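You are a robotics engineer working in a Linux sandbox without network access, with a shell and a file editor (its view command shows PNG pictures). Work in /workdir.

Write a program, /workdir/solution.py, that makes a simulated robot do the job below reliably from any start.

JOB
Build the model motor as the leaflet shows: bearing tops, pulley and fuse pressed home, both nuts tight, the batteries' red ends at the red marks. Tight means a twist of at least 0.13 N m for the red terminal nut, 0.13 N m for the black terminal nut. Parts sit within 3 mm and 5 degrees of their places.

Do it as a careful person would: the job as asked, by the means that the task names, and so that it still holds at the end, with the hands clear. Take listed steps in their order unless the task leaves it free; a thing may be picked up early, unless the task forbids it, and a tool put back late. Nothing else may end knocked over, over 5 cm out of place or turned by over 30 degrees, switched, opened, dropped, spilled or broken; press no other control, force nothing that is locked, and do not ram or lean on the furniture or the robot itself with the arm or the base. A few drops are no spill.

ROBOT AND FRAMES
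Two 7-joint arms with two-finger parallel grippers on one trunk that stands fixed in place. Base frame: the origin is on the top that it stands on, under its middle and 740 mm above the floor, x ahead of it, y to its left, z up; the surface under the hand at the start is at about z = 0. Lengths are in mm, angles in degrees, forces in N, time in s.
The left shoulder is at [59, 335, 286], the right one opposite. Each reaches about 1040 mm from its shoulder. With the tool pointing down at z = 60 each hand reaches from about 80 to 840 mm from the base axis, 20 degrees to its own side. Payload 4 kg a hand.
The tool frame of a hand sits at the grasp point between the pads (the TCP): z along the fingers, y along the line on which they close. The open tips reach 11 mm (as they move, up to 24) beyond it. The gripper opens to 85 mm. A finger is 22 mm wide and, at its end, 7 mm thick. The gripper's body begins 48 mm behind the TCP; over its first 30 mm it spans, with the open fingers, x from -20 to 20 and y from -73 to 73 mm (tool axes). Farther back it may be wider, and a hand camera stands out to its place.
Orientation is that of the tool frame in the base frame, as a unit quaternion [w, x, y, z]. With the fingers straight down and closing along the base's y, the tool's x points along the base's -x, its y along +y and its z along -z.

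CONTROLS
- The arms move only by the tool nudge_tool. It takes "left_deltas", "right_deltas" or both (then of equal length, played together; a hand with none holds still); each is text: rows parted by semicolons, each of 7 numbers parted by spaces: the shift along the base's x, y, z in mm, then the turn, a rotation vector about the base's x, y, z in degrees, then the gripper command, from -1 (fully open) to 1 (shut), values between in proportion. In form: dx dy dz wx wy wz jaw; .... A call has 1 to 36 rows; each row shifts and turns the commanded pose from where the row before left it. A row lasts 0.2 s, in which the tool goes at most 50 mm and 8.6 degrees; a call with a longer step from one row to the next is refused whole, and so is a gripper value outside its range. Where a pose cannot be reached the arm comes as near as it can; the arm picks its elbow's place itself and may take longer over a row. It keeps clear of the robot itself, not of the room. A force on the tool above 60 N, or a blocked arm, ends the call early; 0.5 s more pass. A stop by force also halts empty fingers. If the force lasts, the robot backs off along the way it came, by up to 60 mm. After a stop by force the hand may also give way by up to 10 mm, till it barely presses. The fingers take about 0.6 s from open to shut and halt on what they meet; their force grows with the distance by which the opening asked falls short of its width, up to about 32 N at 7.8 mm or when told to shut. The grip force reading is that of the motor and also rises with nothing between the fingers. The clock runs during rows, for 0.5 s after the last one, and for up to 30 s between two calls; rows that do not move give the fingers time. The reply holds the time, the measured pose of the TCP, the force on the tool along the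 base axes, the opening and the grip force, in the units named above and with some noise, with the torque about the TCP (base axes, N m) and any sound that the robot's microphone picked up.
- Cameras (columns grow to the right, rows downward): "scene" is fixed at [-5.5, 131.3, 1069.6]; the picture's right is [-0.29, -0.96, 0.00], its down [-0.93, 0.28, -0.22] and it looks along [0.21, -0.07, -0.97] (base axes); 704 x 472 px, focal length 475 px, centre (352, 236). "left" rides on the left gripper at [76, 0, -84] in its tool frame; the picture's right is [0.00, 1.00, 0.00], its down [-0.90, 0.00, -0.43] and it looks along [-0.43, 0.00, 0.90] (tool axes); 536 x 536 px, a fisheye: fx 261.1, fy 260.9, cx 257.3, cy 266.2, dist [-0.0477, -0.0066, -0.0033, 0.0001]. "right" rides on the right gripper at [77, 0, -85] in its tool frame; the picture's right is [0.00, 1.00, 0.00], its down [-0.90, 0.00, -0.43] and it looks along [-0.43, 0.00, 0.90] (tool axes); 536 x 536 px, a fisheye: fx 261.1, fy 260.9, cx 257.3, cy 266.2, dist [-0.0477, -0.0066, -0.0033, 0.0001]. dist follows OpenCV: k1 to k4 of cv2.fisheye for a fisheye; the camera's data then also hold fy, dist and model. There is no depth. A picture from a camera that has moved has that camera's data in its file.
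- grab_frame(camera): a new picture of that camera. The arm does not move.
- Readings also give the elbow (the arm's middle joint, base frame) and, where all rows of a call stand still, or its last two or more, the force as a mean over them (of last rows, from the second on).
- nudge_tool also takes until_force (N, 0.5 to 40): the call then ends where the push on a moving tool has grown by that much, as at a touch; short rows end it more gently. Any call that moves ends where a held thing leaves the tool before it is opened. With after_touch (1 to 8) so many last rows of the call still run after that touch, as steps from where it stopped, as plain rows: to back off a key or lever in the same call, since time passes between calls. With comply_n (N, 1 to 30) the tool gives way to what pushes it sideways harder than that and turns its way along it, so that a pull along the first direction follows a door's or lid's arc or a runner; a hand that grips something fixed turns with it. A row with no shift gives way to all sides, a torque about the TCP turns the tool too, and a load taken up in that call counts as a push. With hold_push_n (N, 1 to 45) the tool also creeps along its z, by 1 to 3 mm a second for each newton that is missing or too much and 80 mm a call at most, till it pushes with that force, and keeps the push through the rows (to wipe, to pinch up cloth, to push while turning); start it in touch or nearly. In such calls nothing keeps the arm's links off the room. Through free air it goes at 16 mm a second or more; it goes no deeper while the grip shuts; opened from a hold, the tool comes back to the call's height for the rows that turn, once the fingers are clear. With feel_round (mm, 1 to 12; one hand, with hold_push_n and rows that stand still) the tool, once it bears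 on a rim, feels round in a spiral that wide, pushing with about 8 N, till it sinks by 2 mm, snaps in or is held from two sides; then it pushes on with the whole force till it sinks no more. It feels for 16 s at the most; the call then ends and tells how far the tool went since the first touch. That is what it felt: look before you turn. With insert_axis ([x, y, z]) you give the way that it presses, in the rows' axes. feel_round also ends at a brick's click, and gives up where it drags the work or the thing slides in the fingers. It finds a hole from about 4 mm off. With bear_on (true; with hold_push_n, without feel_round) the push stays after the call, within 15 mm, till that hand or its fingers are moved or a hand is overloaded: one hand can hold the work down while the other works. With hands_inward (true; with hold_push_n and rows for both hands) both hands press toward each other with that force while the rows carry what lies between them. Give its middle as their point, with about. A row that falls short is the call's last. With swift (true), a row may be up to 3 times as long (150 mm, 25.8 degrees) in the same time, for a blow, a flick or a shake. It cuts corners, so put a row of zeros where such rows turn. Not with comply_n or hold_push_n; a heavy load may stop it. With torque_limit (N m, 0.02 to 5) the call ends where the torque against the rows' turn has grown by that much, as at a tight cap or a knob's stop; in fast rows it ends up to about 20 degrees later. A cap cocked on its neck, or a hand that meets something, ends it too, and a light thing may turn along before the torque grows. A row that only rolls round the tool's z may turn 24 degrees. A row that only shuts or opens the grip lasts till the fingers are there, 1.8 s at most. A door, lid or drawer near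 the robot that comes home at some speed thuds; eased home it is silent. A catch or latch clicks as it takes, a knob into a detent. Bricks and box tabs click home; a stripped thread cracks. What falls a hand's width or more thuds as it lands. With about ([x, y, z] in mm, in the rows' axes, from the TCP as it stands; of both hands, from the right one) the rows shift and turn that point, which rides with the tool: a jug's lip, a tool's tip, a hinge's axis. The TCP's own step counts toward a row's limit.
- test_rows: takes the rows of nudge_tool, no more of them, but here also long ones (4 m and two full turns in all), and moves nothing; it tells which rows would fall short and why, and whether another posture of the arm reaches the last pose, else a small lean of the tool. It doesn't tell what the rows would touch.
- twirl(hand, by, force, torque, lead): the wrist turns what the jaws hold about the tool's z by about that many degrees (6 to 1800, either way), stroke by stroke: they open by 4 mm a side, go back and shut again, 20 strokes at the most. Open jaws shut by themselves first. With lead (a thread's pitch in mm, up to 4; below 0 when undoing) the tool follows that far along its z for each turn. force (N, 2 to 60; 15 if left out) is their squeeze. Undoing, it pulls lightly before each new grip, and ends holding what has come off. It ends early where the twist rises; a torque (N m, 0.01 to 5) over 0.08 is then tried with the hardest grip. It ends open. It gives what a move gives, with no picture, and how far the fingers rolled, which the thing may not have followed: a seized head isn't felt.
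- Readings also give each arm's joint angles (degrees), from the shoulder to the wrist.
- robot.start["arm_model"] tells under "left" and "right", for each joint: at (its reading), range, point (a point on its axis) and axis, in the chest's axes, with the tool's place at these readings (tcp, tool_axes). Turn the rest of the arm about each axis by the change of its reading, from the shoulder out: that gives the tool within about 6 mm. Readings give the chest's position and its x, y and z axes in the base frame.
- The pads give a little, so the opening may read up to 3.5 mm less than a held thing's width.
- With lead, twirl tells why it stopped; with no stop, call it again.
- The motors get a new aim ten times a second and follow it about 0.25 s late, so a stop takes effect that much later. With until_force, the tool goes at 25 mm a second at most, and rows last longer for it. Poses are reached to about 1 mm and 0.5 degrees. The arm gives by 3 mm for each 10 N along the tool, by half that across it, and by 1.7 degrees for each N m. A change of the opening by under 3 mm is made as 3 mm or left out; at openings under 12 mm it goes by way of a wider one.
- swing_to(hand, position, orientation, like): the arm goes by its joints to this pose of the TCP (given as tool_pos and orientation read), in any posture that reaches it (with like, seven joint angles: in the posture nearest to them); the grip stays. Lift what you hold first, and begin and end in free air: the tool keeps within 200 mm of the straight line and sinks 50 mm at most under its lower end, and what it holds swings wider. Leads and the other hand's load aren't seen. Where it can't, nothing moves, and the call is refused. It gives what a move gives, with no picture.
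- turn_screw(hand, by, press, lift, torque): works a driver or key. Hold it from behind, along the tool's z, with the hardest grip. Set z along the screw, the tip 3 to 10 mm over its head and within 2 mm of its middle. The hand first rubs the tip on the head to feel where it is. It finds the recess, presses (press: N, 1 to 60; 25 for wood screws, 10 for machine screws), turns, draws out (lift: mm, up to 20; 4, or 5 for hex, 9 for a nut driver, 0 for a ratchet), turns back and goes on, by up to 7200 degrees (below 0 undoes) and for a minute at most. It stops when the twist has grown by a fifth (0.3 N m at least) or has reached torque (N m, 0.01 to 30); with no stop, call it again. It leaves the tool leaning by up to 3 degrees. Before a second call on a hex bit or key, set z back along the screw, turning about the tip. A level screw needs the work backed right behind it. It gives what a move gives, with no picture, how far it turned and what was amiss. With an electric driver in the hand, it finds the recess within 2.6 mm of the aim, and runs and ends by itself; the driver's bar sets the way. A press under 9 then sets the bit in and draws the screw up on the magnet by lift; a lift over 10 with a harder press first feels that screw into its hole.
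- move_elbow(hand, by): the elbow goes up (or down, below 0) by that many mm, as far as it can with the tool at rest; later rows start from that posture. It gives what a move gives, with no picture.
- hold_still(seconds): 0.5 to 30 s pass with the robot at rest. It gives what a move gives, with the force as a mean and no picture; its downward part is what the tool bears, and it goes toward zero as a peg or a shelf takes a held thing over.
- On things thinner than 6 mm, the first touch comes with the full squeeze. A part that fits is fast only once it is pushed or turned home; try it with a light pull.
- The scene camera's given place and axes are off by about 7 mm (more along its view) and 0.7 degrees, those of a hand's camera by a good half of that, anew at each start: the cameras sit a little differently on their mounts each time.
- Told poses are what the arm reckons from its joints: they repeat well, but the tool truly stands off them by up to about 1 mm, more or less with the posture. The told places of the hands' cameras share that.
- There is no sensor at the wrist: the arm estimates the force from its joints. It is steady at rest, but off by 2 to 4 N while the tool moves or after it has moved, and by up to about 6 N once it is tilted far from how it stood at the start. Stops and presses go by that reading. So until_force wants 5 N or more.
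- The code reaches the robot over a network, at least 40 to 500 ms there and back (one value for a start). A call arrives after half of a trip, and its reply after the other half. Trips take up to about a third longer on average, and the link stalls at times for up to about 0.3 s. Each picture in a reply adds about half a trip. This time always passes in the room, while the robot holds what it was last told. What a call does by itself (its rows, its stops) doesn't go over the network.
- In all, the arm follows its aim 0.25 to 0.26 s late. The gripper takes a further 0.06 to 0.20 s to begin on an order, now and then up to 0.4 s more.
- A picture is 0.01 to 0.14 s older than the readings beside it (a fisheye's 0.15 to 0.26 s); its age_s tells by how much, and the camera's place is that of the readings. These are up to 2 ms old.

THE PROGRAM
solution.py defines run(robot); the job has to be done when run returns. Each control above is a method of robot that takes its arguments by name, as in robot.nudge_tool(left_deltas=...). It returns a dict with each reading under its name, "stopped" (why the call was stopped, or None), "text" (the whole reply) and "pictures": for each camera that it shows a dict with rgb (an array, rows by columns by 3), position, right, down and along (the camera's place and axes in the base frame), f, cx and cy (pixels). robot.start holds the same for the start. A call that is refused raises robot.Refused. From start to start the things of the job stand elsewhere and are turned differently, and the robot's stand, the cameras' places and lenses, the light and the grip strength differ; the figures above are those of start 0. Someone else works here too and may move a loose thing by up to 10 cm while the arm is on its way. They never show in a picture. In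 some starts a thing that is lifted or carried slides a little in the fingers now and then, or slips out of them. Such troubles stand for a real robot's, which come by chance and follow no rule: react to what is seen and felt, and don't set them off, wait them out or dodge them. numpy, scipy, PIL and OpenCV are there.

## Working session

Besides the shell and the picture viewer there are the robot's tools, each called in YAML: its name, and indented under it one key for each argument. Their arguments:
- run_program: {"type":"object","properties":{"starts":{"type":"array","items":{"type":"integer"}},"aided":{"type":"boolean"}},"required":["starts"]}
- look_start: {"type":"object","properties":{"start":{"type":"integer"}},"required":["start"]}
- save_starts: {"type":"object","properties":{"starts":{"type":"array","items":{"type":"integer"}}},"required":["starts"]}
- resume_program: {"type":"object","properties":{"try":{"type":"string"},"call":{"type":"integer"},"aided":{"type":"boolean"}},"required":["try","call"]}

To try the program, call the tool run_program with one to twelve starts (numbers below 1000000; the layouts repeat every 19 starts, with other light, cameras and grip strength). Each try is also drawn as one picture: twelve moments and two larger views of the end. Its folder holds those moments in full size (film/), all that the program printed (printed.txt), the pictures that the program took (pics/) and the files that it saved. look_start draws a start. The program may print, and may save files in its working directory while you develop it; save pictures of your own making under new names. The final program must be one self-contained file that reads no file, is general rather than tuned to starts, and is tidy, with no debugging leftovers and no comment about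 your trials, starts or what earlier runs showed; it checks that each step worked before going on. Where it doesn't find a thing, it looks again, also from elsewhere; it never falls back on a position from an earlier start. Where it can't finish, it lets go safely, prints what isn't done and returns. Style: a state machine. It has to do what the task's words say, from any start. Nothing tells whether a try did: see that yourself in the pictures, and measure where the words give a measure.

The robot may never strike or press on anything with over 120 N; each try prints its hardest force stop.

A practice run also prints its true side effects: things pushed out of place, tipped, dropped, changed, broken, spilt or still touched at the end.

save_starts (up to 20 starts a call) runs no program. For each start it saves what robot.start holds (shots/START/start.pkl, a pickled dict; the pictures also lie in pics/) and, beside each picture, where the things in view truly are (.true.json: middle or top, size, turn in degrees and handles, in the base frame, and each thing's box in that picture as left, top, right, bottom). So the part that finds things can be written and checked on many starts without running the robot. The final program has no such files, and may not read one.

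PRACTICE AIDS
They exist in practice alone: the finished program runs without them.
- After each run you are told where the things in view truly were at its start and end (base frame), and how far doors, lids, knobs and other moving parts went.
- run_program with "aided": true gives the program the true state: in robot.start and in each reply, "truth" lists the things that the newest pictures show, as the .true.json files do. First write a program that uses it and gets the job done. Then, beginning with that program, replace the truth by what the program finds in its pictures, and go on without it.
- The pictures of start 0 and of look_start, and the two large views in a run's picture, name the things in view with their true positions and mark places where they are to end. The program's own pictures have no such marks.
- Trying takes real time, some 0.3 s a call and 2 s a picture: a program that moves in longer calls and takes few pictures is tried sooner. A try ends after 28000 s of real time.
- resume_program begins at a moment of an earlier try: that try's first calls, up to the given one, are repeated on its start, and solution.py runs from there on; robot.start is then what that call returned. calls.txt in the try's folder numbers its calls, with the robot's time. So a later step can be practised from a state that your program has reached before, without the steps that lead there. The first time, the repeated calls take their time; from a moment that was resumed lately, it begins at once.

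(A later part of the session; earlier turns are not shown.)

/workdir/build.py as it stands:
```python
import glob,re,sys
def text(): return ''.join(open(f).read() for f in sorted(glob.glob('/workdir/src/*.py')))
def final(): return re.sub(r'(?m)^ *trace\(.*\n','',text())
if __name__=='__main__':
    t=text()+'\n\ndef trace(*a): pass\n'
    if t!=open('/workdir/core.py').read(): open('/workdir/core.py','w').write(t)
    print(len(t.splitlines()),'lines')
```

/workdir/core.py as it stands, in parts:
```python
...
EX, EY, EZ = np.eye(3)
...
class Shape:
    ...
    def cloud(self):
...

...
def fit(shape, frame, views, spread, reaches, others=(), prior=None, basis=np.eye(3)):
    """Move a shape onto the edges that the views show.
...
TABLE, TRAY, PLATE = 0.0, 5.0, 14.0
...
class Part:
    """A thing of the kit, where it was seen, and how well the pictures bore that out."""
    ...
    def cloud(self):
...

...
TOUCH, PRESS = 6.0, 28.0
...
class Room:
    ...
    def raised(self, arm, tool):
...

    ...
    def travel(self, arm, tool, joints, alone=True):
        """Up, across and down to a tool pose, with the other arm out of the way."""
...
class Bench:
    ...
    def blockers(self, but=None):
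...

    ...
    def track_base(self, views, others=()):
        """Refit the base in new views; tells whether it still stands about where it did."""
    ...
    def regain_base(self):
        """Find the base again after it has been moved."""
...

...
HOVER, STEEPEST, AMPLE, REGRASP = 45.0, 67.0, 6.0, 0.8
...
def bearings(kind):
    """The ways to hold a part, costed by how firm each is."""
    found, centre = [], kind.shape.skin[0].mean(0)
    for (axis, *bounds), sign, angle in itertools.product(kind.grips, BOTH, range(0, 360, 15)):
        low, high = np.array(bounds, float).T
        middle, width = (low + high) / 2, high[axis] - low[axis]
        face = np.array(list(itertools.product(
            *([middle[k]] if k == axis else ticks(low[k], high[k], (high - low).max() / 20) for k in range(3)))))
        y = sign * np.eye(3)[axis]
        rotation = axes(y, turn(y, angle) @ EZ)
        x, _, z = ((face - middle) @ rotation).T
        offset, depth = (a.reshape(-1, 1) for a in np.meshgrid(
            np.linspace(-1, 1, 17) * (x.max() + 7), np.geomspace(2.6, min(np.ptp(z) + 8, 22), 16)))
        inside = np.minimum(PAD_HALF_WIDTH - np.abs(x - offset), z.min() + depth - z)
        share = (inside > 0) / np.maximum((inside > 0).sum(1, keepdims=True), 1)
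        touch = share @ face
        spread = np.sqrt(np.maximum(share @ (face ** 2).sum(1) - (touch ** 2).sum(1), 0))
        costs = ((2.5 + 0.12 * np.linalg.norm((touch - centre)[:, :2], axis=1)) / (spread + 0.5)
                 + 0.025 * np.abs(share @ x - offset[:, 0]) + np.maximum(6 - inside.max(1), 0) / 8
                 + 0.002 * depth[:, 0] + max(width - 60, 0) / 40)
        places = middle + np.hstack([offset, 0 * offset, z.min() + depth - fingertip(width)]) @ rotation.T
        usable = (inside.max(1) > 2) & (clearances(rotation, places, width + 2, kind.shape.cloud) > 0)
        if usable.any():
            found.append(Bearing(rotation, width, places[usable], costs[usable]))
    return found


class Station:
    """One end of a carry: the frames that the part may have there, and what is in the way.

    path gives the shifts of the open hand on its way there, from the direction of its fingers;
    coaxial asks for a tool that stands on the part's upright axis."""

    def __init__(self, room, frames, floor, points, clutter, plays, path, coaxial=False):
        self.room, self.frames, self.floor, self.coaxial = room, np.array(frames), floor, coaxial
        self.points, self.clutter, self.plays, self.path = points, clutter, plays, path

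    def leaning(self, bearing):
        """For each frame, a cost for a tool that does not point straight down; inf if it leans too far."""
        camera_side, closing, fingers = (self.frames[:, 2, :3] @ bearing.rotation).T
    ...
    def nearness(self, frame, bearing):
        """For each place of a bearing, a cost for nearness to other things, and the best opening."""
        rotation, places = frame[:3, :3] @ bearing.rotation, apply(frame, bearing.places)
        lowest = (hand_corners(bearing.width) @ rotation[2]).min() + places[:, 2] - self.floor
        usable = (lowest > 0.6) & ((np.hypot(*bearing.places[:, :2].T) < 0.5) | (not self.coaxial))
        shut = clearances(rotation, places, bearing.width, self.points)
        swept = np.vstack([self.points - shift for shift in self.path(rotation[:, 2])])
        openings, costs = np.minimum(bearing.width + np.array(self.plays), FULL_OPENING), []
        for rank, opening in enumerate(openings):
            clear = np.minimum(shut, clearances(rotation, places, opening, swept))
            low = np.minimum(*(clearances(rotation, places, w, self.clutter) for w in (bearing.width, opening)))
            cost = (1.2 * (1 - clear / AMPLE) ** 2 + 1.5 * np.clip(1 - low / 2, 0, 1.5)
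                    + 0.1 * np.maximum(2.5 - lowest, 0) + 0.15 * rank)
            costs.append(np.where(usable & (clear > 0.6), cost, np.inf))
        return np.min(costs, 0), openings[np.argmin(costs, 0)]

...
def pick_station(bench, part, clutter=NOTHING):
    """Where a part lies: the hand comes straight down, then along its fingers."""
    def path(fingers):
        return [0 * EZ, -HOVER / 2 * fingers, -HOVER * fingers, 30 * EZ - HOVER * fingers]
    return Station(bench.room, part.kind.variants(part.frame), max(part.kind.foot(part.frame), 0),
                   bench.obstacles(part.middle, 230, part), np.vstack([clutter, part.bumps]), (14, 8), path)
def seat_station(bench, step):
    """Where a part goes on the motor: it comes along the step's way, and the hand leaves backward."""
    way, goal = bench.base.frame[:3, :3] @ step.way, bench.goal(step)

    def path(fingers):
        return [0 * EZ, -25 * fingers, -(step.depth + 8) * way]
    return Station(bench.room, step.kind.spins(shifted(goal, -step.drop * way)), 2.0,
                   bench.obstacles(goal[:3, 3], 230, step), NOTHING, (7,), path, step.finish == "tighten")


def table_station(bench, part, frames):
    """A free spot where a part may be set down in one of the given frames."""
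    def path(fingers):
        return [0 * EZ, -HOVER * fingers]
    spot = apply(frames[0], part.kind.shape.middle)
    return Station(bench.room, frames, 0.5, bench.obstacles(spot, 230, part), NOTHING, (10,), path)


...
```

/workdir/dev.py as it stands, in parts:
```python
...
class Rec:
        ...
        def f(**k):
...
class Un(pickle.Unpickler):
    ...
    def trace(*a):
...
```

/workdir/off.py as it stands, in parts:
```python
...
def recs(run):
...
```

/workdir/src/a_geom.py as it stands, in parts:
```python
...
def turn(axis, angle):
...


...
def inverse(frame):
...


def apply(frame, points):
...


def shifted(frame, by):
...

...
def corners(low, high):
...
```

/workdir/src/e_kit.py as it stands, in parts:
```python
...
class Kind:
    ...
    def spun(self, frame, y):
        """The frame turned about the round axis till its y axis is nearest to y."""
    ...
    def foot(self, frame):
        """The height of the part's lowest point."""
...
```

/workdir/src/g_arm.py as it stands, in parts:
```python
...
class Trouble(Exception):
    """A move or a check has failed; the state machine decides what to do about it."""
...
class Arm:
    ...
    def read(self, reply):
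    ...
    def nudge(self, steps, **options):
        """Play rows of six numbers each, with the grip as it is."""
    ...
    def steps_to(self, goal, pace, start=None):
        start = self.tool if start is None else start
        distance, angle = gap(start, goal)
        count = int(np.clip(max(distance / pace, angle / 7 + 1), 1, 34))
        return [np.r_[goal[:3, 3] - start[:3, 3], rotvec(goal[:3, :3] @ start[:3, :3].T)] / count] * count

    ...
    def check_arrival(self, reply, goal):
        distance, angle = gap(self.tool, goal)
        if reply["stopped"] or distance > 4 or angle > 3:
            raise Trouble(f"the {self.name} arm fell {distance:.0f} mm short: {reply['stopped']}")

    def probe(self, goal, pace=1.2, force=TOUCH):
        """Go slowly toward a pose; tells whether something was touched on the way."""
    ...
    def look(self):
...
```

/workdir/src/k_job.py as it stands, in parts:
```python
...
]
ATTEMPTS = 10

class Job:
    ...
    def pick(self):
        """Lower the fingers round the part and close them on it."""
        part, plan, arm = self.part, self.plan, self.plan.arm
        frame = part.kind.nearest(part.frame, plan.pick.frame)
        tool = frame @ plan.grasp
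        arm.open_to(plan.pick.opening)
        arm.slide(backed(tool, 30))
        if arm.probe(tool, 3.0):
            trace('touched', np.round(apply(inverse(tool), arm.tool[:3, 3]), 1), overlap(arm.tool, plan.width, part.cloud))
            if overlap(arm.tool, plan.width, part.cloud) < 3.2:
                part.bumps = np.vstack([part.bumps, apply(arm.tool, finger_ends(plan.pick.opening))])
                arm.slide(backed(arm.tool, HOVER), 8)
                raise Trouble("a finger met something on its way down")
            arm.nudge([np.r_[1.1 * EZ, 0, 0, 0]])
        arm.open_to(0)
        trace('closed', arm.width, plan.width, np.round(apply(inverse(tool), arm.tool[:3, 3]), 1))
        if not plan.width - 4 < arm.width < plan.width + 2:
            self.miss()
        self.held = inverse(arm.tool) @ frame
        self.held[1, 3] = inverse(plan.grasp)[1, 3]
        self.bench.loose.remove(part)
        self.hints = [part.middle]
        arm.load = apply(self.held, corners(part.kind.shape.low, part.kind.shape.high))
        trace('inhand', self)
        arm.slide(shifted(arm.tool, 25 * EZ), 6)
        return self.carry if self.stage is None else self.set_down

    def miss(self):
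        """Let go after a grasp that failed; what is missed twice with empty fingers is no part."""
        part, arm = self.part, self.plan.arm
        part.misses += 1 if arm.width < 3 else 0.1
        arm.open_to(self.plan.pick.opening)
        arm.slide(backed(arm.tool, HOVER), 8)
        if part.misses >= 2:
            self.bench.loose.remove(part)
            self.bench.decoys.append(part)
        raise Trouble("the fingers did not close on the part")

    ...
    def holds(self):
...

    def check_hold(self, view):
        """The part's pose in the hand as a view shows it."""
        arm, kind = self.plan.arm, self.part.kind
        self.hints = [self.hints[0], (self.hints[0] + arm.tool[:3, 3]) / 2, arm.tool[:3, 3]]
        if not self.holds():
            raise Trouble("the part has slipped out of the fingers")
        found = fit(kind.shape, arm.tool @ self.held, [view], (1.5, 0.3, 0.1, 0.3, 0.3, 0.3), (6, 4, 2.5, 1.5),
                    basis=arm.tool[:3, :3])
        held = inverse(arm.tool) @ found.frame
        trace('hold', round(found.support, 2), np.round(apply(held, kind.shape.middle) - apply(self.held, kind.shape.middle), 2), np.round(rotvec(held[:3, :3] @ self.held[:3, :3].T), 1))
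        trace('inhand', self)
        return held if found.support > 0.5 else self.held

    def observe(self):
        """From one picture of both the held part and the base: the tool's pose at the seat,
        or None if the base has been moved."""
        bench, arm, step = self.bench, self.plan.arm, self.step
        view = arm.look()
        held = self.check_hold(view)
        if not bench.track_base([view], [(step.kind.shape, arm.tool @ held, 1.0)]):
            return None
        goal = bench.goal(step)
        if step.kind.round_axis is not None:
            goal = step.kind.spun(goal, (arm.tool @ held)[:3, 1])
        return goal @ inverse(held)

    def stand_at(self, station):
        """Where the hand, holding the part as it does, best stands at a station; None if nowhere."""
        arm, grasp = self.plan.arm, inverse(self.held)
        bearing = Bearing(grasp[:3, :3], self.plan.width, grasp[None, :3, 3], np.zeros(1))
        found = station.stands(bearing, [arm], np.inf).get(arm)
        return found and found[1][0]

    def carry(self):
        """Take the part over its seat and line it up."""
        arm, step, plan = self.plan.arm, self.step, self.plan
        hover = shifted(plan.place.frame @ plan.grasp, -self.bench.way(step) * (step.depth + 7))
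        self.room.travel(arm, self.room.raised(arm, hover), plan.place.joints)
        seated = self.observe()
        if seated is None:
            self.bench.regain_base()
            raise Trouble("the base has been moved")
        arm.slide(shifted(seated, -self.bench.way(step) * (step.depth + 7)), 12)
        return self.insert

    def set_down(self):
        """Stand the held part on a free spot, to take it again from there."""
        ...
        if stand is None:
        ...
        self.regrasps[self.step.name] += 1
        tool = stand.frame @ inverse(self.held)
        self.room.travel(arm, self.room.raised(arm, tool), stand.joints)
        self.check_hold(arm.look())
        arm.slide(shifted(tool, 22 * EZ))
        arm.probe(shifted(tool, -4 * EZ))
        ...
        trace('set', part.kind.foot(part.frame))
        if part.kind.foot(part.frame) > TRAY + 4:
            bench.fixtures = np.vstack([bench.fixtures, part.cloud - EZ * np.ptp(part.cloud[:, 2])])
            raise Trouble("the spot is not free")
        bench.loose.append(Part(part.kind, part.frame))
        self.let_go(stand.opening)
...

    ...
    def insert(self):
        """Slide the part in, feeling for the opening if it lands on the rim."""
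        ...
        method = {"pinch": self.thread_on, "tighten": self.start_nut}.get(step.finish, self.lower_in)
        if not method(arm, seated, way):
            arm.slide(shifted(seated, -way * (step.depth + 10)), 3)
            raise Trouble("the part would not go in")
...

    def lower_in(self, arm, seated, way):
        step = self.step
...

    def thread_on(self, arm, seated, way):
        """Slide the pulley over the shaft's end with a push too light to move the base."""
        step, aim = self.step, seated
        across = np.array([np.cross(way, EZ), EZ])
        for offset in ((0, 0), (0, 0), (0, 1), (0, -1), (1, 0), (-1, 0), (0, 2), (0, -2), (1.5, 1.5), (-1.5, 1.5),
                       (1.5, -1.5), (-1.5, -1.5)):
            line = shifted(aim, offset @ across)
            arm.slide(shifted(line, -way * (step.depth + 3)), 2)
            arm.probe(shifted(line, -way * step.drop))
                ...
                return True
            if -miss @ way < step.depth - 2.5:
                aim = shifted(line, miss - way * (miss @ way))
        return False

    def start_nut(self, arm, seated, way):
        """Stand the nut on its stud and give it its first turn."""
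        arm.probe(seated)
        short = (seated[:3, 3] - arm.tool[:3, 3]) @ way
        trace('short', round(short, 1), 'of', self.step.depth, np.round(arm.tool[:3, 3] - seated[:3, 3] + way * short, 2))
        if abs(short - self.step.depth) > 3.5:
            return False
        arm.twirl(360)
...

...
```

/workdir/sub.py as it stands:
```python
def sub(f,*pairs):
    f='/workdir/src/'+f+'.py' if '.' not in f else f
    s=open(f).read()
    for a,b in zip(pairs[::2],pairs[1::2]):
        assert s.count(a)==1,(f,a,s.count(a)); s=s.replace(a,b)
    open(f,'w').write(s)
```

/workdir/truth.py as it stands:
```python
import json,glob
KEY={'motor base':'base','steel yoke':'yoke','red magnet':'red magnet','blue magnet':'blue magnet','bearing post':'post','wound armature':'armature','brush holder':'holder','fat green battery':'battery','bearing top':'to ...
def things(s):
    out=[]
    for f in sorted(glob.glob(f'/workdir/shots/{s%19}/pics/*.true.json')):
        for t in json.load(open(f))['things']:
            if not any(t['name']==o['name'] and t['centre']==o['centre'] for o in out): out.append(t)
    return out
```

```bash
cd /workdir && cat > tmp/e1.py <<'EOF'
from sub import sub
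sub('j_grasp',
'''    path gives the shifts of the open hand on its way there, from the direction of its fingers;
    coaxial asks for a tool that stands on the part's upright axis."""''',
'''    path lists where the open hand is on its way there, each as a distance back along its fingers
    and a shift; coaxial asks for a tool that stands on the part's upright axis."""''',
'''        swept = np.vstack([self.points - shift for shift in self.path(rotation[:, 2])])''',
'''        swept = np.vstack([self.points] + [self.points + back * rotation[:, 2] - shift for back, shift in self.path])''',
'''    def path(fingers):
        return [0 * EZ, -HOVER / 2 * fingers, -HOVER * fingers, 30 * EZ - HOVER * fingers]
''','''    path = [(HOVER / 2, 0), (HOVER, 0), (HOVER, 30 * EZ)]
''',
'''    way, goal = bench.base.frame[:3, :3] @ step.way, bench.goal(step)

    def path(fingers):
        return [0 * EZ, -25 * fingers, -(step.depth + 8) * way]
''','''    way, goal = bench.way(step), bench.goal(step)
    path = [(25, 0), (0, -(step.depth + 8) * way)]
''',
'''    def path(fingers):
        return [0 * EZ, -HOVER * fingers]
''','',
'''NOTHING, (10,), path)''','''NOTHING, (10,), [(HOVER, 0)])''',
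'''        costs = ((2.5 + 0.12''','''        deepest = ((z.min() + depth - z) * (inside > 0)).max(1)
        costs = ((2.5 + 0.12''',
'''                 + 0.002 * depth[:, 0] + max(width - 60, 0) / 40)''',
'''                 + 1.5 * np.maximum(1 - deepest / 16, 0) ** 2 + 0.002 * depth[:, 0] + max(width - 60, 0) / 40)''')
sub('g_arm',
'''count = int(np.clip(max(distance / pace, angle / 7 + 1), 1, 34))''','''count = int(min(max(distance / pace + 0.8, angle / 7 + 1), 34))''',
'''distance > 4 or angle > 3''','''distance > 6 or angle > 4''')
sub('k_job',
'''        self.bench.loose.remove(part)
        self.hints = [part.middle]
        arm.load''','''        self.measure_grasp(arm.look())
        self.bench.loose.remove(part)
        self.hints = [part.middle]
        arm.load''',
'''    def miss(self):''','''    def measure_grasp(self, view):
        """Correct the part's place across the pads from a picture taken before it is lifted."""
        arm, kind = self.plan.arm, self.part.kind
        found = max((fit(kind.shape, arm.tool @ self.held, [view], (1.2, 0.3, 0.1, 0.3, 0.3, 0.3), widths,
                         basis=arm.tool[:3, :3]) for widths in ((5, 3.5, 2.5, 1.5), (2.5, 2, 1.5))),
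                    key=lambda f: f.support)
        trace('grasp', round(found.support, 2), np.round(apply(inverse(arm.tool) @ found.frame, kind.shape.middle) - apply(self.held, kind.shape.middle), 2))
        if found.support > 0.45:
            self.held = inverse(arm.tool) @ found.frame

    def miss(self):''')
s=open('src/k_job.py').read()
a=s.index('    def check_hold('); b=s.index('    def stand_at(')
s=s[:a]+'''    def check_hold(self, view):
        """Make sure that the part is still held, and note how far it has slid down in the fingers."""
        arm, kind = self.plan.arm, self.part.kind
        self.hints = [self.hints[0], (self.hints[0] + arm.tool[:3, 3]) / 2, arm.tool[:3, 3]]
        if not self.holds():
            raise Trouble("the part has slipped out of the fingers")
        before = arm.tool @ self.held
        fits = [fit(kind.shape, shifted(before, -slide * EZ), [view], (0.3, 0.3, 1 if slide else 0.3, 0.3, 0.3, 0.3),
                    (2.5, 2, 1.5), self.bench.blockers()) for slide in (0, *range(3, 15, 2))]
        best = max(fits, key=lambda f: f.support * (1.08 if f is fits[0] else 1))
        slide = (apply(before, kind.shape.middle) - apply(best.frame, kind.shape.middle))[2]
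        trace('hold', ' '.join(f'{f.support:.2f}' for f in fits), round(slide, 1))
        if best.support > 0.42 and slide > 1.8:
            self.held = inverse(arm.tool) @ shifted(before, -slide * EZ)
            arm.load = apply(self.held, corners(kind.shape.low, kind.shape.high))
        trace('inhand', self)

    def seated(self):
        """The tool's pose with the held part in its seat."""
        goal, kind = self.bench.goal(self.step), self.step.kind
        if kind.round_axis is not None:
            goal = kind.spun(goal, (self.plan.arm.tool @ self.held)[:3, 1])
        return goal @ inverse(self.held)

    def observe(self):
        """Measure the held part and the base in one picture; tells whether the base is still there."""
        arm = self.plan.arm
        view = arm.look()
        self.check_hold(view)
        return self.bench.track_base([view], [(self.step.kind.shape, arm.tool @ self.held, 1.0)])

'''+s[b:]
a=s.index('    def lower_in('); b=s.index('    def thread_on(')
s=s[:a]+'''    def shortfall(self, expected):
        """How far the held part is from its seat; if that is not as expected, it may have slid."""
        arm, way = self.plan.arm, self.bench.way(self.step)
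        if (self.seated() - arm.tool)[:3, 3] @ way > expected + LANDED or not self.holds():
            self.check_hold(arm.look())
        trace('short', round((self.seated() - arm.tool)[:3, 3] @ way, 1), 'of', self.step.depth, np.round((arm.tool - self.seated())[:2, 3], 2))
        return (self.seated() - arm.tool)[:3, 3] @ way

    def lower_in(self, arm, way):
        step = self.step
        arm.probe(shifted(self.seated(), way * (-step.drop or 3)), 1.5)
        short = self.shortfall(step.drop)
        for spiral, enough in ((2.5, step.drop + LANDED), (4, max(step.depth - 3.5, step.drop + LANDED))):
            if short > enough and "snap" not in self.sounds:
                arm.nudge([np.zeros(6)] * 3, hold_push_n=PRESS if step.finish else 8, feel_round=spiral,
                          insert_axis=way.tolist())
                short = self.shortfall(step.drop)
        if "snap" in self.sounds:
            return True
        if not -4 < short < max(min(step.depth - 3, 7), step.drop + LANDED):
            return False
        if step.finish == "press":
            arm.probe(shifted(arm.tool, 14 * way), force=PRESS)
        return True

'''+s[b:]
open('src/k_job.py','w').write(s)
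sub('k_job',
'ATTEMPTS = 10','ATTEMPTS, LANDED = 10, 1.7',
'''        seated = self.observe()
        if seated is None:
            self.bench.regain_base()
            raise Trouble("the base has been moved")
        arm.slide(shifted(seated, -self.bench.way(step) * (step.depth + 7)), 12)''',
'''        if not self.observe():
            self.bench.regain_base()
            raise Trouble("the base has been moved")
        arm.slide(shifted(self.seated(), -self.bench.way(step) * (step.depth + 8)), 12)''',
'''        tool = stand.frame @ inverse(self.held)
        self.room.travel(arm, self.room.raised(arm, tool), stand.joints)
        self.check_hold(arm.look())
''','''        self.room.travel(arm, self.room.raised(arm, stand.frame @ inverse(self.held)), stand.joints)
        self.check_hold(arm.look())
        tool = stand.frame @ inverse(self.held)
''',
'''        if part.kind.foot(part.frame) > TRAY + 4:
            bench.fixtures = np.vstack([bench.fixtures, part.cloud - EZ * np.ptp(part.cloud[:, 2])])
            raise Trouble("the spot is not free")
        bench.loose.append(Part(part.kind, part.frame))''',
'''        bench.loose.append(Part(part.kind, shifted(part.frame, -part.kind.foot(part.frame) * EZ)))''',
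'''        seated = self.observe()
        if seated is None:
            raise Trouble("the base is not to be seen")
        arm.slide(shifted(seated, -way * (step.depth + 3)), 2)
        trace('lined', np.round(arm.tool[:3, 3] - seated[:3, 3] + way * (step.depth + 3), 2))
        trace('aim', self, seated)
''','''        if not self.observe():
            raise Trouble("the base is not to be seen")
        arm.slide(shifted(self.seated(), -way * (step.depth + 3)), 2)
        trace('lined', np.round(arm.tool[:3, 3] - self.seated()[:3, 3] + way * (step.depth + 3), 2))
''',
'''        if not method(arm, seated, way):
            arm.slide(shifted(seated, -way * (step.depth + 10)), 3)''',
'''        if not method(arm, way):
            arm.slide(shifted(arm.tool, -way * (step.depth + 10 - self.shortfall(np.inf))), 3)''',
'''    def thread_on(self, arm, seated, way):''','''    def thread_on(self, arm, way):''',
'''        step, aim = self.step, seated
''','''        step, bend = self.step, np.zeros(3)
''',
'''            line = shifted(aim, offset @ across)
''','''            line = shifted(self.seated(), bend + offset @ across)
''',
'''            if -miss @ way < step.depth - 2.5:
                aim = shifted(line, miss - way * (miss @ way))
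''','''            if self.shortfall(0) < step.depth - 2.5:
                bend += offset @ across + miss - way * (miss @ way)
''',
'''    def start_nut(self, arm, seated, way):
        """Stand the nut on its stud and give it its first turn."""
        arm.probe(seated)
        short = (seated[:3, 3] - arm.tool[:3, 3]) @ way
        trace('short', round(short, 1), 'of', self.step.depth, np.round(arm.tool[:3, 3] - seated[:3, 3] + way * short, 2))
        if abs(short - self.step.depth) > 3.5:
''','''    def start_nut(self, arm, way):
        """Stand the nut on its stud and give it its first turn."""
        arm.probe(shifted(self.seated(), way))
        if not -3.5 < self.shortfall(self.step.depth) - self.step.depth < 6:
''')
EOF
./py tmp/e1.py && python build.py && python -c "import core" && python - <<'EOF'
import sys; sys.path.insert(0,'/workdir')
from off import *
for r in recs('019_start19'):
    if len(r)>3 and r[3] in (219,220,229,280,480):
        print(r[3],[(t['name'],t['tilt'],t['centre']) for t in r[2].get('truth',[]) if 'magnet' in t['name'] or 'yoke' in t['name']])
EOF
```

```text
2426 lines
219 [('steel yoke', 0, [270.0, 63.0, 37.0]), ('red magnet', 4, [281.0, 89.0, 58.0]), ('blue magnet', 0, [319.0, 303.0, 20.0])]
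220 [('steel yoke', 0, [270.0, 63.0, 37.0]), ('red magnet', 0, [280.0, 88.0, 58.0]), ('blue magnet', 0, [319.0, 303.0, 20.0])]
229 [('steel yoke', 0, [270.0, 63.0, 37.0]), ('red magnet', 0, [280.0, 88.0, 58.0]), ('blue magnet', 0, [319.0, 303.0, 20.0])]
280 [('steel yoke', 0, [269.0, 63.0, 37.0]), ('red magnet', 0, [280.0, 88.0, 58.0]), ('blue magnet', 0, [258.0, 37.0, 58.0])]
480 [('steel yoke', 0, [269.0, 63.0, 37.0]), ('red magnet', 0, [280.0, 88.0, 58.0]), ('blue magnet', 0, [258.0, 37.0, 58.0])]
```

run_program:
  starts: [20,19,28]
  aided: true

```text
start 20: the program ran to its end; ended at 1777 s after 771 calls; force stops 0; side effects: none; picture: runs/020_start20/film.png
truly, at the start (base frame, mm): motor base middle [270.0, 41.0, 34.0], turned 167.0 degrees; steel yoke middle [434.0, 219.0, 28.0], turned -90.0 degrees; red magnet middle [305.0, 206.0, 20.0], turned -69.0 degrees; blue magnet middle [389.0, 372.0, 20.0], turned -5.0 degrees; bearing post middle [478.0, 273.0, 31.0], turned 84.0 degrees; bearing post middle [392.0, -223.0, 31.0], turned -109.0 degrees; wound armature middle [443.0, -232.0, 29.0], turned -97.0 degrees; brush holder middle [283.0, -160.0, 29.0], turned -90.0 degrees; brush holder middle [290.0, -329.0, 29.0], turned -18.0 degrees; fat green battery middle [83.0, 217.0, 13.0], turned 107.0 degrees; fat green battery middle [148.0, 254.0, 13.0], turned -8.0 degrees; bearing top middle [339.0, 263.0, 11.0], turned 150.0 degrees; bearing top middle [394.0, -169.0, 11.0], turned -85.0 degrees; orange pulley middle [389.0, -318.0, 12.0], turned 75.0 degrees; red terminal nut middle [310.0, -275.0, 12.0], turned -90.0 degrees; black terminal nut middle [239.0, -246.0, 12.0], turned 160.0 degrees
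truly, at the end (base frame, mm): motor base middle [266.0, 44.0, 34.0], turned 166.0 degrees; steel yoke middle [283.0, 13.0, 37.0], turned -14.0 degrees; red magnet middle [276.0, -14.0, 58.0], turned 166.0 degrees; blue magnet middle [289.0, 40.0, 58.0], turned -13.0 degrees; bearing post middle [199.0, 34.0, 41.0], turned -14.0 degrees; bearing post middle [320.0, 4.0, 41.0], turned -14.0 degrees; wound armature middle [253.0, 20.0, 58.0], turned -134.0 degrees; brush holder middle [223.0, 1.0, 38.0], turned 164.0 degrees; brush holder middle [234.0, 52.0, 38.0], turned -16.0 degrees; fat green battery middle [83.0, 217.0, 13.0], turned 107.0 degrees; fat green battery middle [148.0, 254.0, 13.0], turned -8.0 degrees; bearing top middle [320.0, 4.0, 68.0], turned -14.0 degrees; bearing top middle [199.0, 34.0, 68.0], turned -14.0 degrees; orange pulley middle [182.0, 38.0, 58.0], turned -104.0 degrees; red terminal nut middle [220.0, -9.0, 69.0], turned 168.0 degrees; black terminal nut middle [237.0, 61.0, 69.0], turned -42.0 degrees
front bearing top: the left arm fell 14 mm short: None
fuse: there is no way to take the part
fuse: there is no way to take the part
fuse: there is no way to take the part
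fuse: there is no way to take the part
fuse: there is no way to take the part
fuse: there is no way to take the part
fuse: there is no way to take the part
fuse: there is no way to take the part
fuse: there is no way to take the part
fuse: there is no way to take the part
Not done: fuse, rear battery, front battery

start 19: the program ran to its end; ended at 1856 s after 1052 calls; force stops 0; side effects: none; picture: runs/020_start19/film.png
truly, at the start (base frame, mm): motor base middle [277.0, 32.0, 34.0], turned -24.0 degrees; steel yoke middle [440.0, 236.0, 28.0], turned 170.0 degrees; red magnet middle [365.0, 331.0, 20.0], turned -158.0 degrees; blue magnet middle [319.0, 303.0, 20.0], turned -94.0 degrees; bearing post middle [404.0, 378.0, 31.0], turned 50.0 degrees; bearing post middle [384.0, -174.0, 31.0], turned 109.0 degrees; wound armature middle [443.0, -232.0, 29.0], turned -98.0 degrees; brush holder middle [283.0, -160.0, 29.0], turned -90.0 degrees; brush holder middle [388.0, -380.0, 9.0], turned -9.0 degrees; fat green battery middle [127.0, 194.0, 13.0], turned -99.0 degrees; fat green battery middle [264.0, 236.0, 18.0], turned -92.0 degrees; bearing top middle [359.0, 275.0, 11.0], turned 49.0 degrees; bearing top middle [372.0, -219.0, 11.0], turned -152.0 degrees; orange pulley middle [375.0, -285.0, 12.0], turned -90.0 degrees; red terminal nut middle [313.0, -364.0, 9.0], turned 10.0 degrees; black terminal nut middle [186.0, -280.0, 9.0], turned -27.0 degrees
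truly, at the end (base frame, mm): motor base middle [277.0, 32.0, 34.0], turned -24.0 degrees; steel yoke middle [266.0, 66.0, 37.0], turned 156.0 degrees; red magnet middle [277.0, 92.0, 58.0], turned -24.0 degrees; blue magnet middle [254.0, 41.0, 58.0], turned -24.0 degrees; bearing post middle [344.0, 30.0, 41.0], turned 156.0 degrees; bearing post middle [231.0, 82.0, 41.0], turned 156.0 degrees; wound armature middle [294.0, 53.0, 58.0], turned -27.0 degrees; brush holder middle [328.0, 67.0, 38.0], turned -23.0 degrees; brush holder middle [306.0, 19.0, 38.0], turned 155.0 degrees; fat green battery middle [127.0, 194.0, 13.0], turned -99.0 degrees; fat green battery middle [264.0, 236.0, 18.0], turned -92.0 degrees; bearing top middle [344.0, 30.0, 68.0], turned 156.0 degrees; bearing top middle [231.0, 82.0, 68.0], turned 156.0 degrees; orange pulley middle [360.0, 23.0, 58.0], turned 65.0 degrees; red terminal nut middle [431.0, -52.0, 7.0], turned 13.0 degrees; black terminal nut middle [186.0, -280.0, 9.0], turned -27.0 degrees
yoke: the part is not where it was
front bearing top: the right arm fell 13 mm short: None
red nut: the fingers did not close on the part
red nut: the part would not go in
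red nut: the part would not go in
red nut: the part would not go in
red nut: the part would not go in
red nut: the part would not go in
red nut: the part would not go in
red nut: the part would not go in
red nut: the part would not go in
red nut: the part would not go in
Not done: red nut, black nut, fuse, rear battery, front battery

start 28: the program ran to its end; ended at 2078 s after 973 calls; force stops 0; side effects: none; picture: runs/020_start28/film.png
truly, at the start (base frame, mm): motor base middle [327.0, 15.0, 34.0], turned -99.0 degrees; steel yoke middle [433.0, 228.0, 28.0], turned -90.0 degrees; red magnet middle [288.0, 384.0, 20.0], turned 155.0 degrees; blue magnet middle [505.0, 317.0, 15.0], turned 81.0 degrees; bearing post middle [305.0, 269.0, 31.0], turned -21.0 degrees; bearing post middle [347.0, -160.0, 32.0], turned -90.0 degrees; wound armature middle [443.0, -232.0, 29.0], turned -98.0 degrees; brush holder middle [304.0, -281.0, 29.0], turned 129.0 degrees; brush holder middle [283.0, -215.0, 29.0], turned -90.0 degrees; fat green battery middle [275.0, 325.0, 18.0], turned -90.0 degrees; fat green battery middle [250.0, 286.0, 18.0], turned -179.0 degrees; bearing top middle [382.0, 282.0, 11.0], turned 129.0 degrees; bearing top middle [349.0, -229.0, 11.0], turned 71.0 degrees; orange pulley middle [375.0, -285.0, 12.0], turned -90.0 degrees; red terminal nut middle [296.0, -352.0, 9.0], turned -148.0 degrees; black terminal nut middle [242.0, -315.0, 12.0], turned 43.0 degrees
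truly, at the end (base frame, mm): motor base middle [325.0, 15.0, 34.0], turned -100.0 degrees; steel yoke middle [355.0, 34.0, 37.0], turned 80.0 degrees; red magnet middle [383.0, 29.0, 58.0], turned 80.0 degrees; blue magnet middle [328.0, 39.0, 58.0], turned 80.0 degrees; bearing post middle [340.0, -50.0, 41.0], turned 80.0 degrees; bearing post middle [362.0, 72.0, 41.0], turned 80.0 degrees; wound armature middle [350.0, 4.0, 58.0], turned -104.0 degrees; brush holder middle [371.0, -25.0, 38.0], turned -100.0 degrees; brush holder middle [319.0, -16.0, 38.0], turned 79.0 degrees; fat green battery middle [274.0, 31.0, 27.0], turned -100.0 degrees; fat green battery middle [284.0, 92.0, 27.0], turned -100.0 degrees; bearing top middle [362.0, 72.0, 68.0], turned -100.0 degrees; bearing top middle [340.0, -50.0, 68.0], turned -100.0 degrees; orange pulley middle [337.0, -67.0, 58.0], turned 170.0 degrees; red terminal nut middle [381.0, -27.0, 69.0], turned 10.0 degrees; black terminal nut middle [310.0, -14.0, 69.0], turned 73.0 degrees
front bearing top: the left arm fell 14 mm short: None
black nut: the part is not where it was
fuse: the fingers did not close on the part
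fuse: the right arm fell 30 mm short: None
The motor is built.
```

View /workdir/runs/020_start28/film.png

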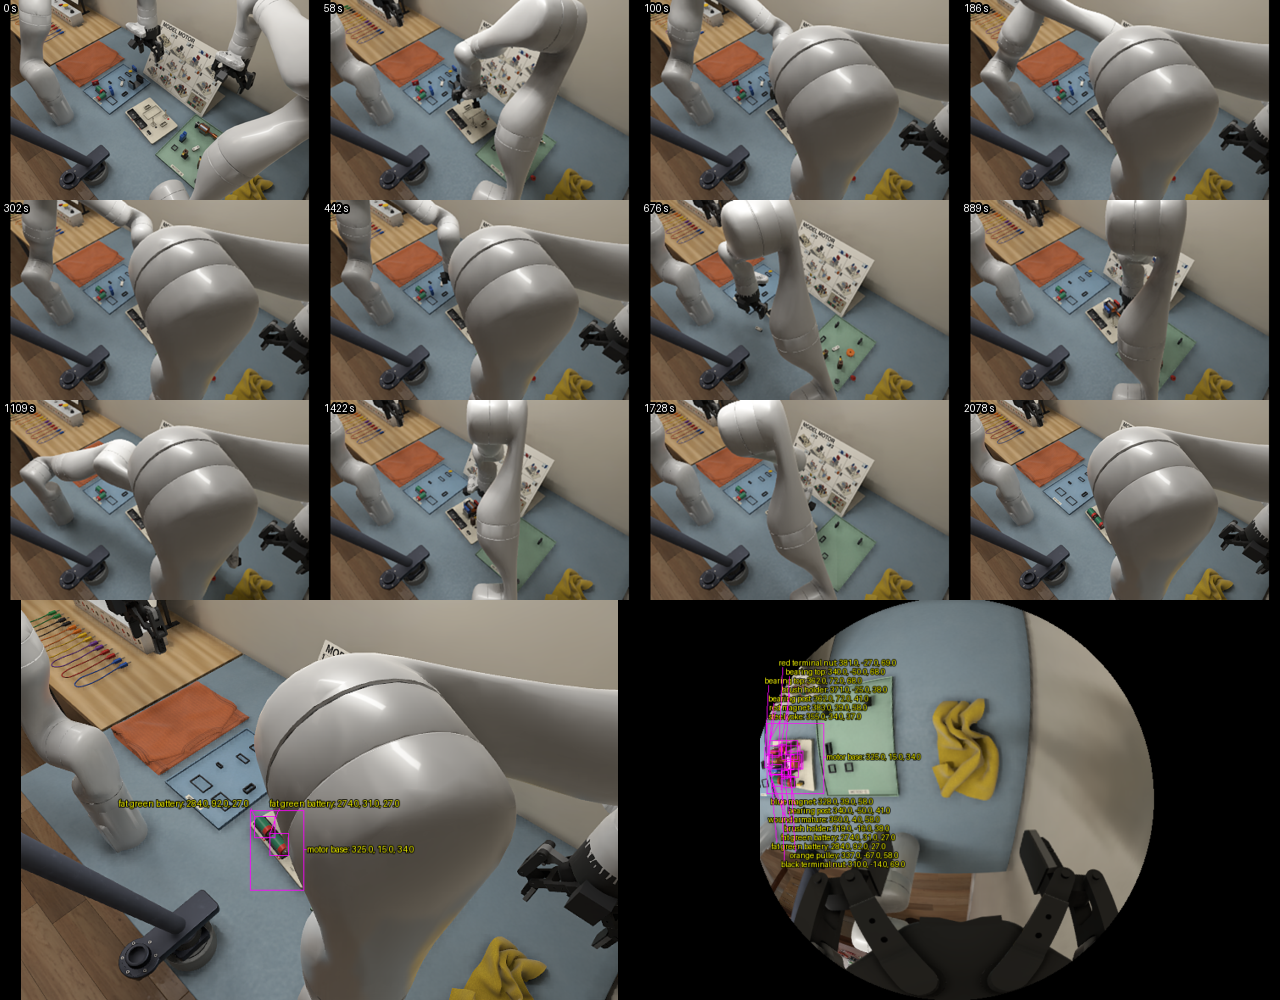

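```bash
cd /workdir && cat > lg <<'EOF'
#!/bin/bash
# lg run from to [exclude-regex]
awk -v a=${2:-0} -v b=${3:-99999} '{ if (match($0,/^\[[0-9]+ /)) n=substr($0,2,RLENGTH-2)+0; if (n>=a && n<=b) print }' /workdir/runs/$1/log.txt | grep -Ev "${4:-== (sight|prepare|approach|choose|carry|insert|recover)|steady|T part|base 0\.[5-9]}" | sed -E 's/^\[([0-9]+) [0-9]+s\]/\1/; s/array//g; s/  +/ /g; s/([0-9]\.[0-9]{2})[0-9]+/\1/g' | cut -c1-170
EOF
chmod +x lg; ls runs/020_start28; ./lg 020_start28 410 | grep -v "refind\|direct" | head -190
```

```text
calls.txt
ck
film
film.png
log.txt
pics
printed.txt
rec.pkl
solution.py
v
410 == pick front bearing top
414 closed 12.8 13.0 [-0.7 0.4 0.4]
416 grasp 0.77 [-0.29 0.12 -0. ]
416 T inhand [-0.4 0.1 0.6] tilt 2 0
421 hold 0.81 0.80 0.14 0.07 0.10 0.15 0.18 -0.0
421 T inhand [ 0.4 -0. 0.4] tilt 2 0
424 hold 0.83 0.82 0.14 0.09 0.15 0.19 0.19 -0.0
424 T inhand [ 0.2 -0.6 0.8] tilt 2 0
425 lined [ 0.81 -0.23 -1.15]
426 short 0.7 of 6.0 [ 0.33 -0.42]
427 HEARD snap
429 TROUBLE the left arm fell 14 mm short: None
430 == take_stock front bearing top
430 stock [] []
435 stage [-1. 0. 0.] [189. 98. 0.] 1.17 4.46
435 stage [-1. 0. 0.] [168. -31. 0.] 1.17 None
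435 stage [-1. 0. 0.] [168. -31. 0.] 1.17 None
435 stage [-1. 0. 0.] [141. 221. 0.] 1.6 None
435 stage [-1. 0. 0.] [141. 221. 0.] 1.64 None
435 plan right 4.46 32.0 46 [45, 45] [-11.1 0. 25.5] STAGE
443 == pick pulley
447 closed 31.2 32.0 [-0.6 -0.3 0. ]
449 grasp 0.38 [-1.16 0.2 -0. ]
449 T inhand [ 0.2 0.3 -0.2] tilt 0 0
450 == set_down pulley
455 hold 0.66 0.64 0.61 0.57 0.43 0.40 0.40 0.1
455 T inhand [-0.2 -0.4 0.2] tilt 90 90
457 set 0.86
466 plan right 1.17 32.0 46 [0, 0] [-15.3 0. 11.4] None
472 == pick pulley
476 closed 32.8 32.0 [ 0.1 -0.5 0.9]
478 grasp 0.6 [-0.8 0.57 -0.02]
478 T inhand [ 1.3 -0.3 0.2] tilt 90 90
483 hold 0.51 0.32 0.14 0.10 0.12 0.11 0.12 -0.1
483 T inhand [1.2 0.2 0.5] tilt 90 90
486 hold 0.55 0.28 0.15 0.04 0.09 0.08 0.13 -0.1
486 T inhand [ 1.7 0.3 -0.1] tilt 90 90
487 lined [-0.83 0.11 0.32]
489 short 0.4 of 13.0 (0, 0) [ 0.46 -0.01]
491 == verify pulley
499 check pulley [(0.52, 0.9), (0.57, 1.9), (0.56, 1.7)] [1.6 0.7 0. ]
499 == pinch pulley
505 pinch 0 -0.31 -0.22
506 HEARD snap
506 span 64.0
508 == verify pulley
516 check pulley [(0.72, 0.7), (0.72, 0.8), (0.33, 5.1)] [-0.2 0.4 0.1]
522 plan left 0.36 16.0 30 [0, 0] [ 0. -0. 48.9] None
528 == pick red side brush holder
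532 closed 16.0 16.0 [-0.4 -1.7 -0.3]
534 grasp 0.82 [-0.3 0.23 -0.01]
534 T inhand [-0.1 -0.3 -0. ] tilt 1 0
539 hold 0.74 0.73 0.38 0.32 0.26 0.29 0.29 -0.1
539 T inhand [-0.4 -0.5 0. ] tilt 0 0
542 hold 0.74 0.73 0.34 0.31 0.26 0.27 0.28 -0.0
542 T inhand [-0.7 0.1 0.7] tilt 0 0
543 lined [-1.12 -0.12 -0.33]
544 short -0.3 of 53.0 [-1.12 0.37]
546 == verify red side brush holder
556 check red side brush holder [(0.78, 0.4), (0.8, 0.5), (0.77, 0.5)] [-0.2 -0.3 0. ]
560 plan left 0.36 16.0 30 [0, 0] [ 0. -0. 48.9] None
566 == pick black side brush holder
570 closed 16.0 16.0 [ 0.1 0.1 -0.8]
572 grasp 0.66 [-0.37 0.42 -0.01]
572 T inhand [-0.6 -0.4 0.3] tilt 1 0
577 hold 0.79 0.78 0.37 0.35 0.25 0.26 0.26 -0.1
577 T inhand [ 0.6 -0.6 0.1] tilt 0 0
580 hold 0.78 0.66 0.34 0.31 0.25 0.26 0.25 -0.1
580 T inhand [ 0.6 -0.5 0.4] tilt 0 0
581 lined [-0.91 -0.11 -0.37]
584 hold 0.79 0.78 0.37 0.35 0.31 0.32 0.30 -0.1
584 T inhand [-0. -0.1 0.4] tilt 0 0
584 short 51.0 of 53.0 [ 0.12 -0.25]
585 short -0.5 of 53.0 [0.83 0.28]
588 == verify black side brush holder
599 check black side brush holder [(0.71, 0.3), (0.72, 0.5), (0.71, 1.0)] [-0.2 0. 0. ]
609 stage [0. 0. 1.] [198. 98. 0.] 1.09 4.3
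609 stage [0. 0. 1.] [177. -31. 0.] 1.09 None
609 stage [0. 0. 1.] [150. 221. 0.] 1.37 None
609 plan right 4.3 18.4 32 [22, 30] [-10.1 0. 30. ] STAGE
617 == pick red nut
621 closed 18.9 18.4 [ 0.4 -0.1 -0.4]
623 grasp 0.67 [ 0.12 0.23 -0.01]
623 T inhand [1.3 0.1 1.3] tilt 47 47
624 == set_down red nut
628 hold 0.60 0.60 0.59 0.54 0.46 0.44 0.43 -0.0
628 T inhand [0.4 0.4 1.5] tilt 1 0
630 set 0.92
638 plan right 1.09 18.4 32 [0, 0] [-0. 0. 28.7] None
644 plan right 1.09 18.4 32 [0, 0] [-0. 0. 28.7] None
649 == pick red nut
653 closed 18.9 18.4 [-0.4 0.4 0.4]
655 grasp 0.63 [-1.1 0.44 -0.01]
655 T inhand [0.3 0.5 0.3] tilt 0 0
660 hold 0.59 0.58 0.03 0.02 0.05 0.03 0.04 -0.0
660 T inhand [ 1.3 -0.9 0. ] tilt 0 0
663 hold 0.68 0.66 0.10 0.07 0.16 0.20 0.19 -0.0
663 T inhand [ 1.3 -0.7 0.4] tilt 0 0
664 lined [ 0.2 -0.15 0.26]
665 short 3.6 of 5.0 [ 0.51 -0.46]
666 twirl 360.0 None [383.6 -27.1 94.1] 28.8
667 == verify red nut
675 check red nut [(0.49, 1.2), (0.67, 1.4), (0.66, 0.7)] [-0.5 -1.1 3.5]
675 == tighten red nut
683 twirl 1030.0 None [383.7 -26.2 88.2] 28.5
684 twirl 667.0 the twist at the wrist rose to the torque asked for [383.4 -27.8 86.6] 28.0
685 twirl 1.0 the twist at the wrist rose to the torque asked for [382.5 -28.2 86.4] 28.8
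686 == verify red nut
694 check red nut [(0.68, 0.4), (0.69, 0.8), (0.65, 0.9)] [ 0. -0.3 0. ]
700 plan left 2.59 18.4 26 [0, 0] [-0. 0. 30.] None
707 TROUBLE the part is not where it was
708 == take_stock black nut
708 stock [] ['black nut']
725 stock [('black nut', 0.58, ([ 336., -310., 11.]))] []
735 stock [] []
740 plan right 2.24 18.4 32 [0, 0] [ 0. 0. 28.7] None
747 == pick black nut
751 closed 19.2 18.4 [-0.2 -0.5 -0.7]
753 grasp 0.38 [-1.7 0.35 -0.01]
753 T inhand [-0.8 -0.2 -0.8] tilt 0 0
758 hold 0.14 0.04 0.06 0.11 0.08 0.05 0.12 -0.3
758 T inhand [-1. 0.1 0.1] tilt 0 0
761 hold 0.31 0.03 0.10 0.19 0.20 0.14 0.12 -0.5
761 T inhand [-0.3 0.5 0.1] tilt 1 0
762 lined [ 0.19 -0.43 0.28]
763 short 3.1 of 5.0 [ 0.11 -0.12]
764 twirl 360.0 None [311.9 -15.9 94.9] 29.1
765 == verify black nut
773 check black nut [(0.54, 0.8), (0.58, 1.1), (0.56, 0.7)] [ 0.6 -0.6 0. ]
773 == tighten black nut
781 twirl 1030.0 None [311.3 -15.7 89.8] 28.5
782 twirl 686.0 the twist at the wrist rose to the torque asked for [310.6 -15.3 89. ] 28.0
783 twirl 2.0 the twist at the wrist rose to the torque asked for [310.8 -16.2 89. ] 29.1
784 == verify black nut
792 check black nut [(0.72, 0.3), (0.72, 0.9), (0.69, 0.9)] [-0.3 -0.1 -0. ]
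802 plan right 9.26 18.8 33 [45, 45] [ 0. -23. 20.2] None
810 == pick fuse
814 closed 0.0 18.8 [ 1.1 2.1 -0.2]
817 TROUBLE the fingers did not close on the part
818 == take_stock fuse
818 stock [] []
829 plan right 8.86 18.8 27 [45, 45] [ 0. -24.1 19.1] None
837 == pick fuse
841 closed 19.2 18.8 [0.3 0.7 0.4]
843 grasp 0.85 [0.87 0.12 0. ]
849 hold 0.72 0.26 0.36 0.37 0.28 0.28 0.50 0.1
852 hold 0.69 0.21 0.37 0.28 0.16 0.43 0.49 -0.0
853 lined [-0.57 -0.5 0.51]
856 hold 0.70 0.12 0.03 0.02 0.02 0.02 0.54 -0.1
856 short 5.5 of 6.6 [0.49 0.19]
857 short 1.3 of 6.6 [-0.87 -0.69]
858 HEARD snap
860 TROUBLE the right arm fell 30 mm short: None
862 == take_stock fuse
862 stock [] []
868 plan right 1.97 26.0 40 [0, 0] [ 7.2 0. 19.9] None
874 == pick rear battery
878 closed 25.9 26.0 [-0.2 1.3 -0.4]
880 grasp 0.45 [-0.99 0.45 -0.01]
880 T inhand [ 0.8 0.9 -0.5] tilt 43 0
885 hold 0.58 0.17 0.17 0.17 0.14 0.21 0.23 -0.5
885 T inhand [ 0.6 0.2 -0.4] tilt 43 0
888 hold 0.32 0.20 0.04 0.04 0.08 0.15 0.16 -0.3
888 T inhand [ 0.2 -0.1 -0.4] tilt 43 0
889 lined [-0.19 -0.52 0.28]
892 hold 0.46 0.23 0.17 0.15 0.22 0.24 0.24 -0.4
892 T inhand [ 0.4 0.5 -0.8] tilt 43 1
892 short 5.2 of 8.4 [-0.14 0.03]
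893 short -2.3 of 8.4 [-2.17 -0.12]
896 == verify rear battery
907 check rear battery [(0.68, 1.4), (0.69, 1.4), (0.66, 1.6)] [-0.6 -1. -0. ]
912 plan right 3.29 26.0 40 [15, 15] [ 5.9 0. 22. ] None
918 plan right 2.92 26.0 40 [5, 4] [-0. 0. 21.1] None
923 plan right 3.31 26.0 40 [15, 16] [ 2.2 0. 22. ] None
928 == pick front battery
932 closed 25.9 26.0 [-0.7 0.4 0.9]
934 grasp 0.58 [-1.56 0.46 -0.02]
934 T inhand [ 1.4 -0.2 -0.5] tilt 13 0
940 hold 0.59 0.59 0.14 0.07 0.04 0.06 0.08 0.0
940 T inhand [ 1. -0.8 -1.2] tilt 9 3
943 hold 0.59 0.58 0.27 0.23 0.16 0.12 0.10 -0.1
943 T inhand [ 1.1 -0.6 -1. ] tilt 9 4
944 lined [ 0.53 -0.77 -0.66]
945 short 2.2 of 8.4 [-0.26 -0.97]
947 == verify front battery
959 check front battery [(0.71, 1.4), (0.74, 1.6), (0.74, 1.6)] [-0.3 -1.3 0.1]
959 == inspect None
972 check yoke [(0.68, 0.8), (0.69, 1.4), (0.63, 1.6)] [ 0.4 0.5 -0. ]
972 check red magnet [(0.79, 0.4), (0.8, 1.1), (0.77, 1.0)] [0.5 0. 0.1]
972 check blue magnet [(0.72, 0.4), (0.69, 1.0), (0.68, 1.1)] [0.3 0.6 0.1]
```

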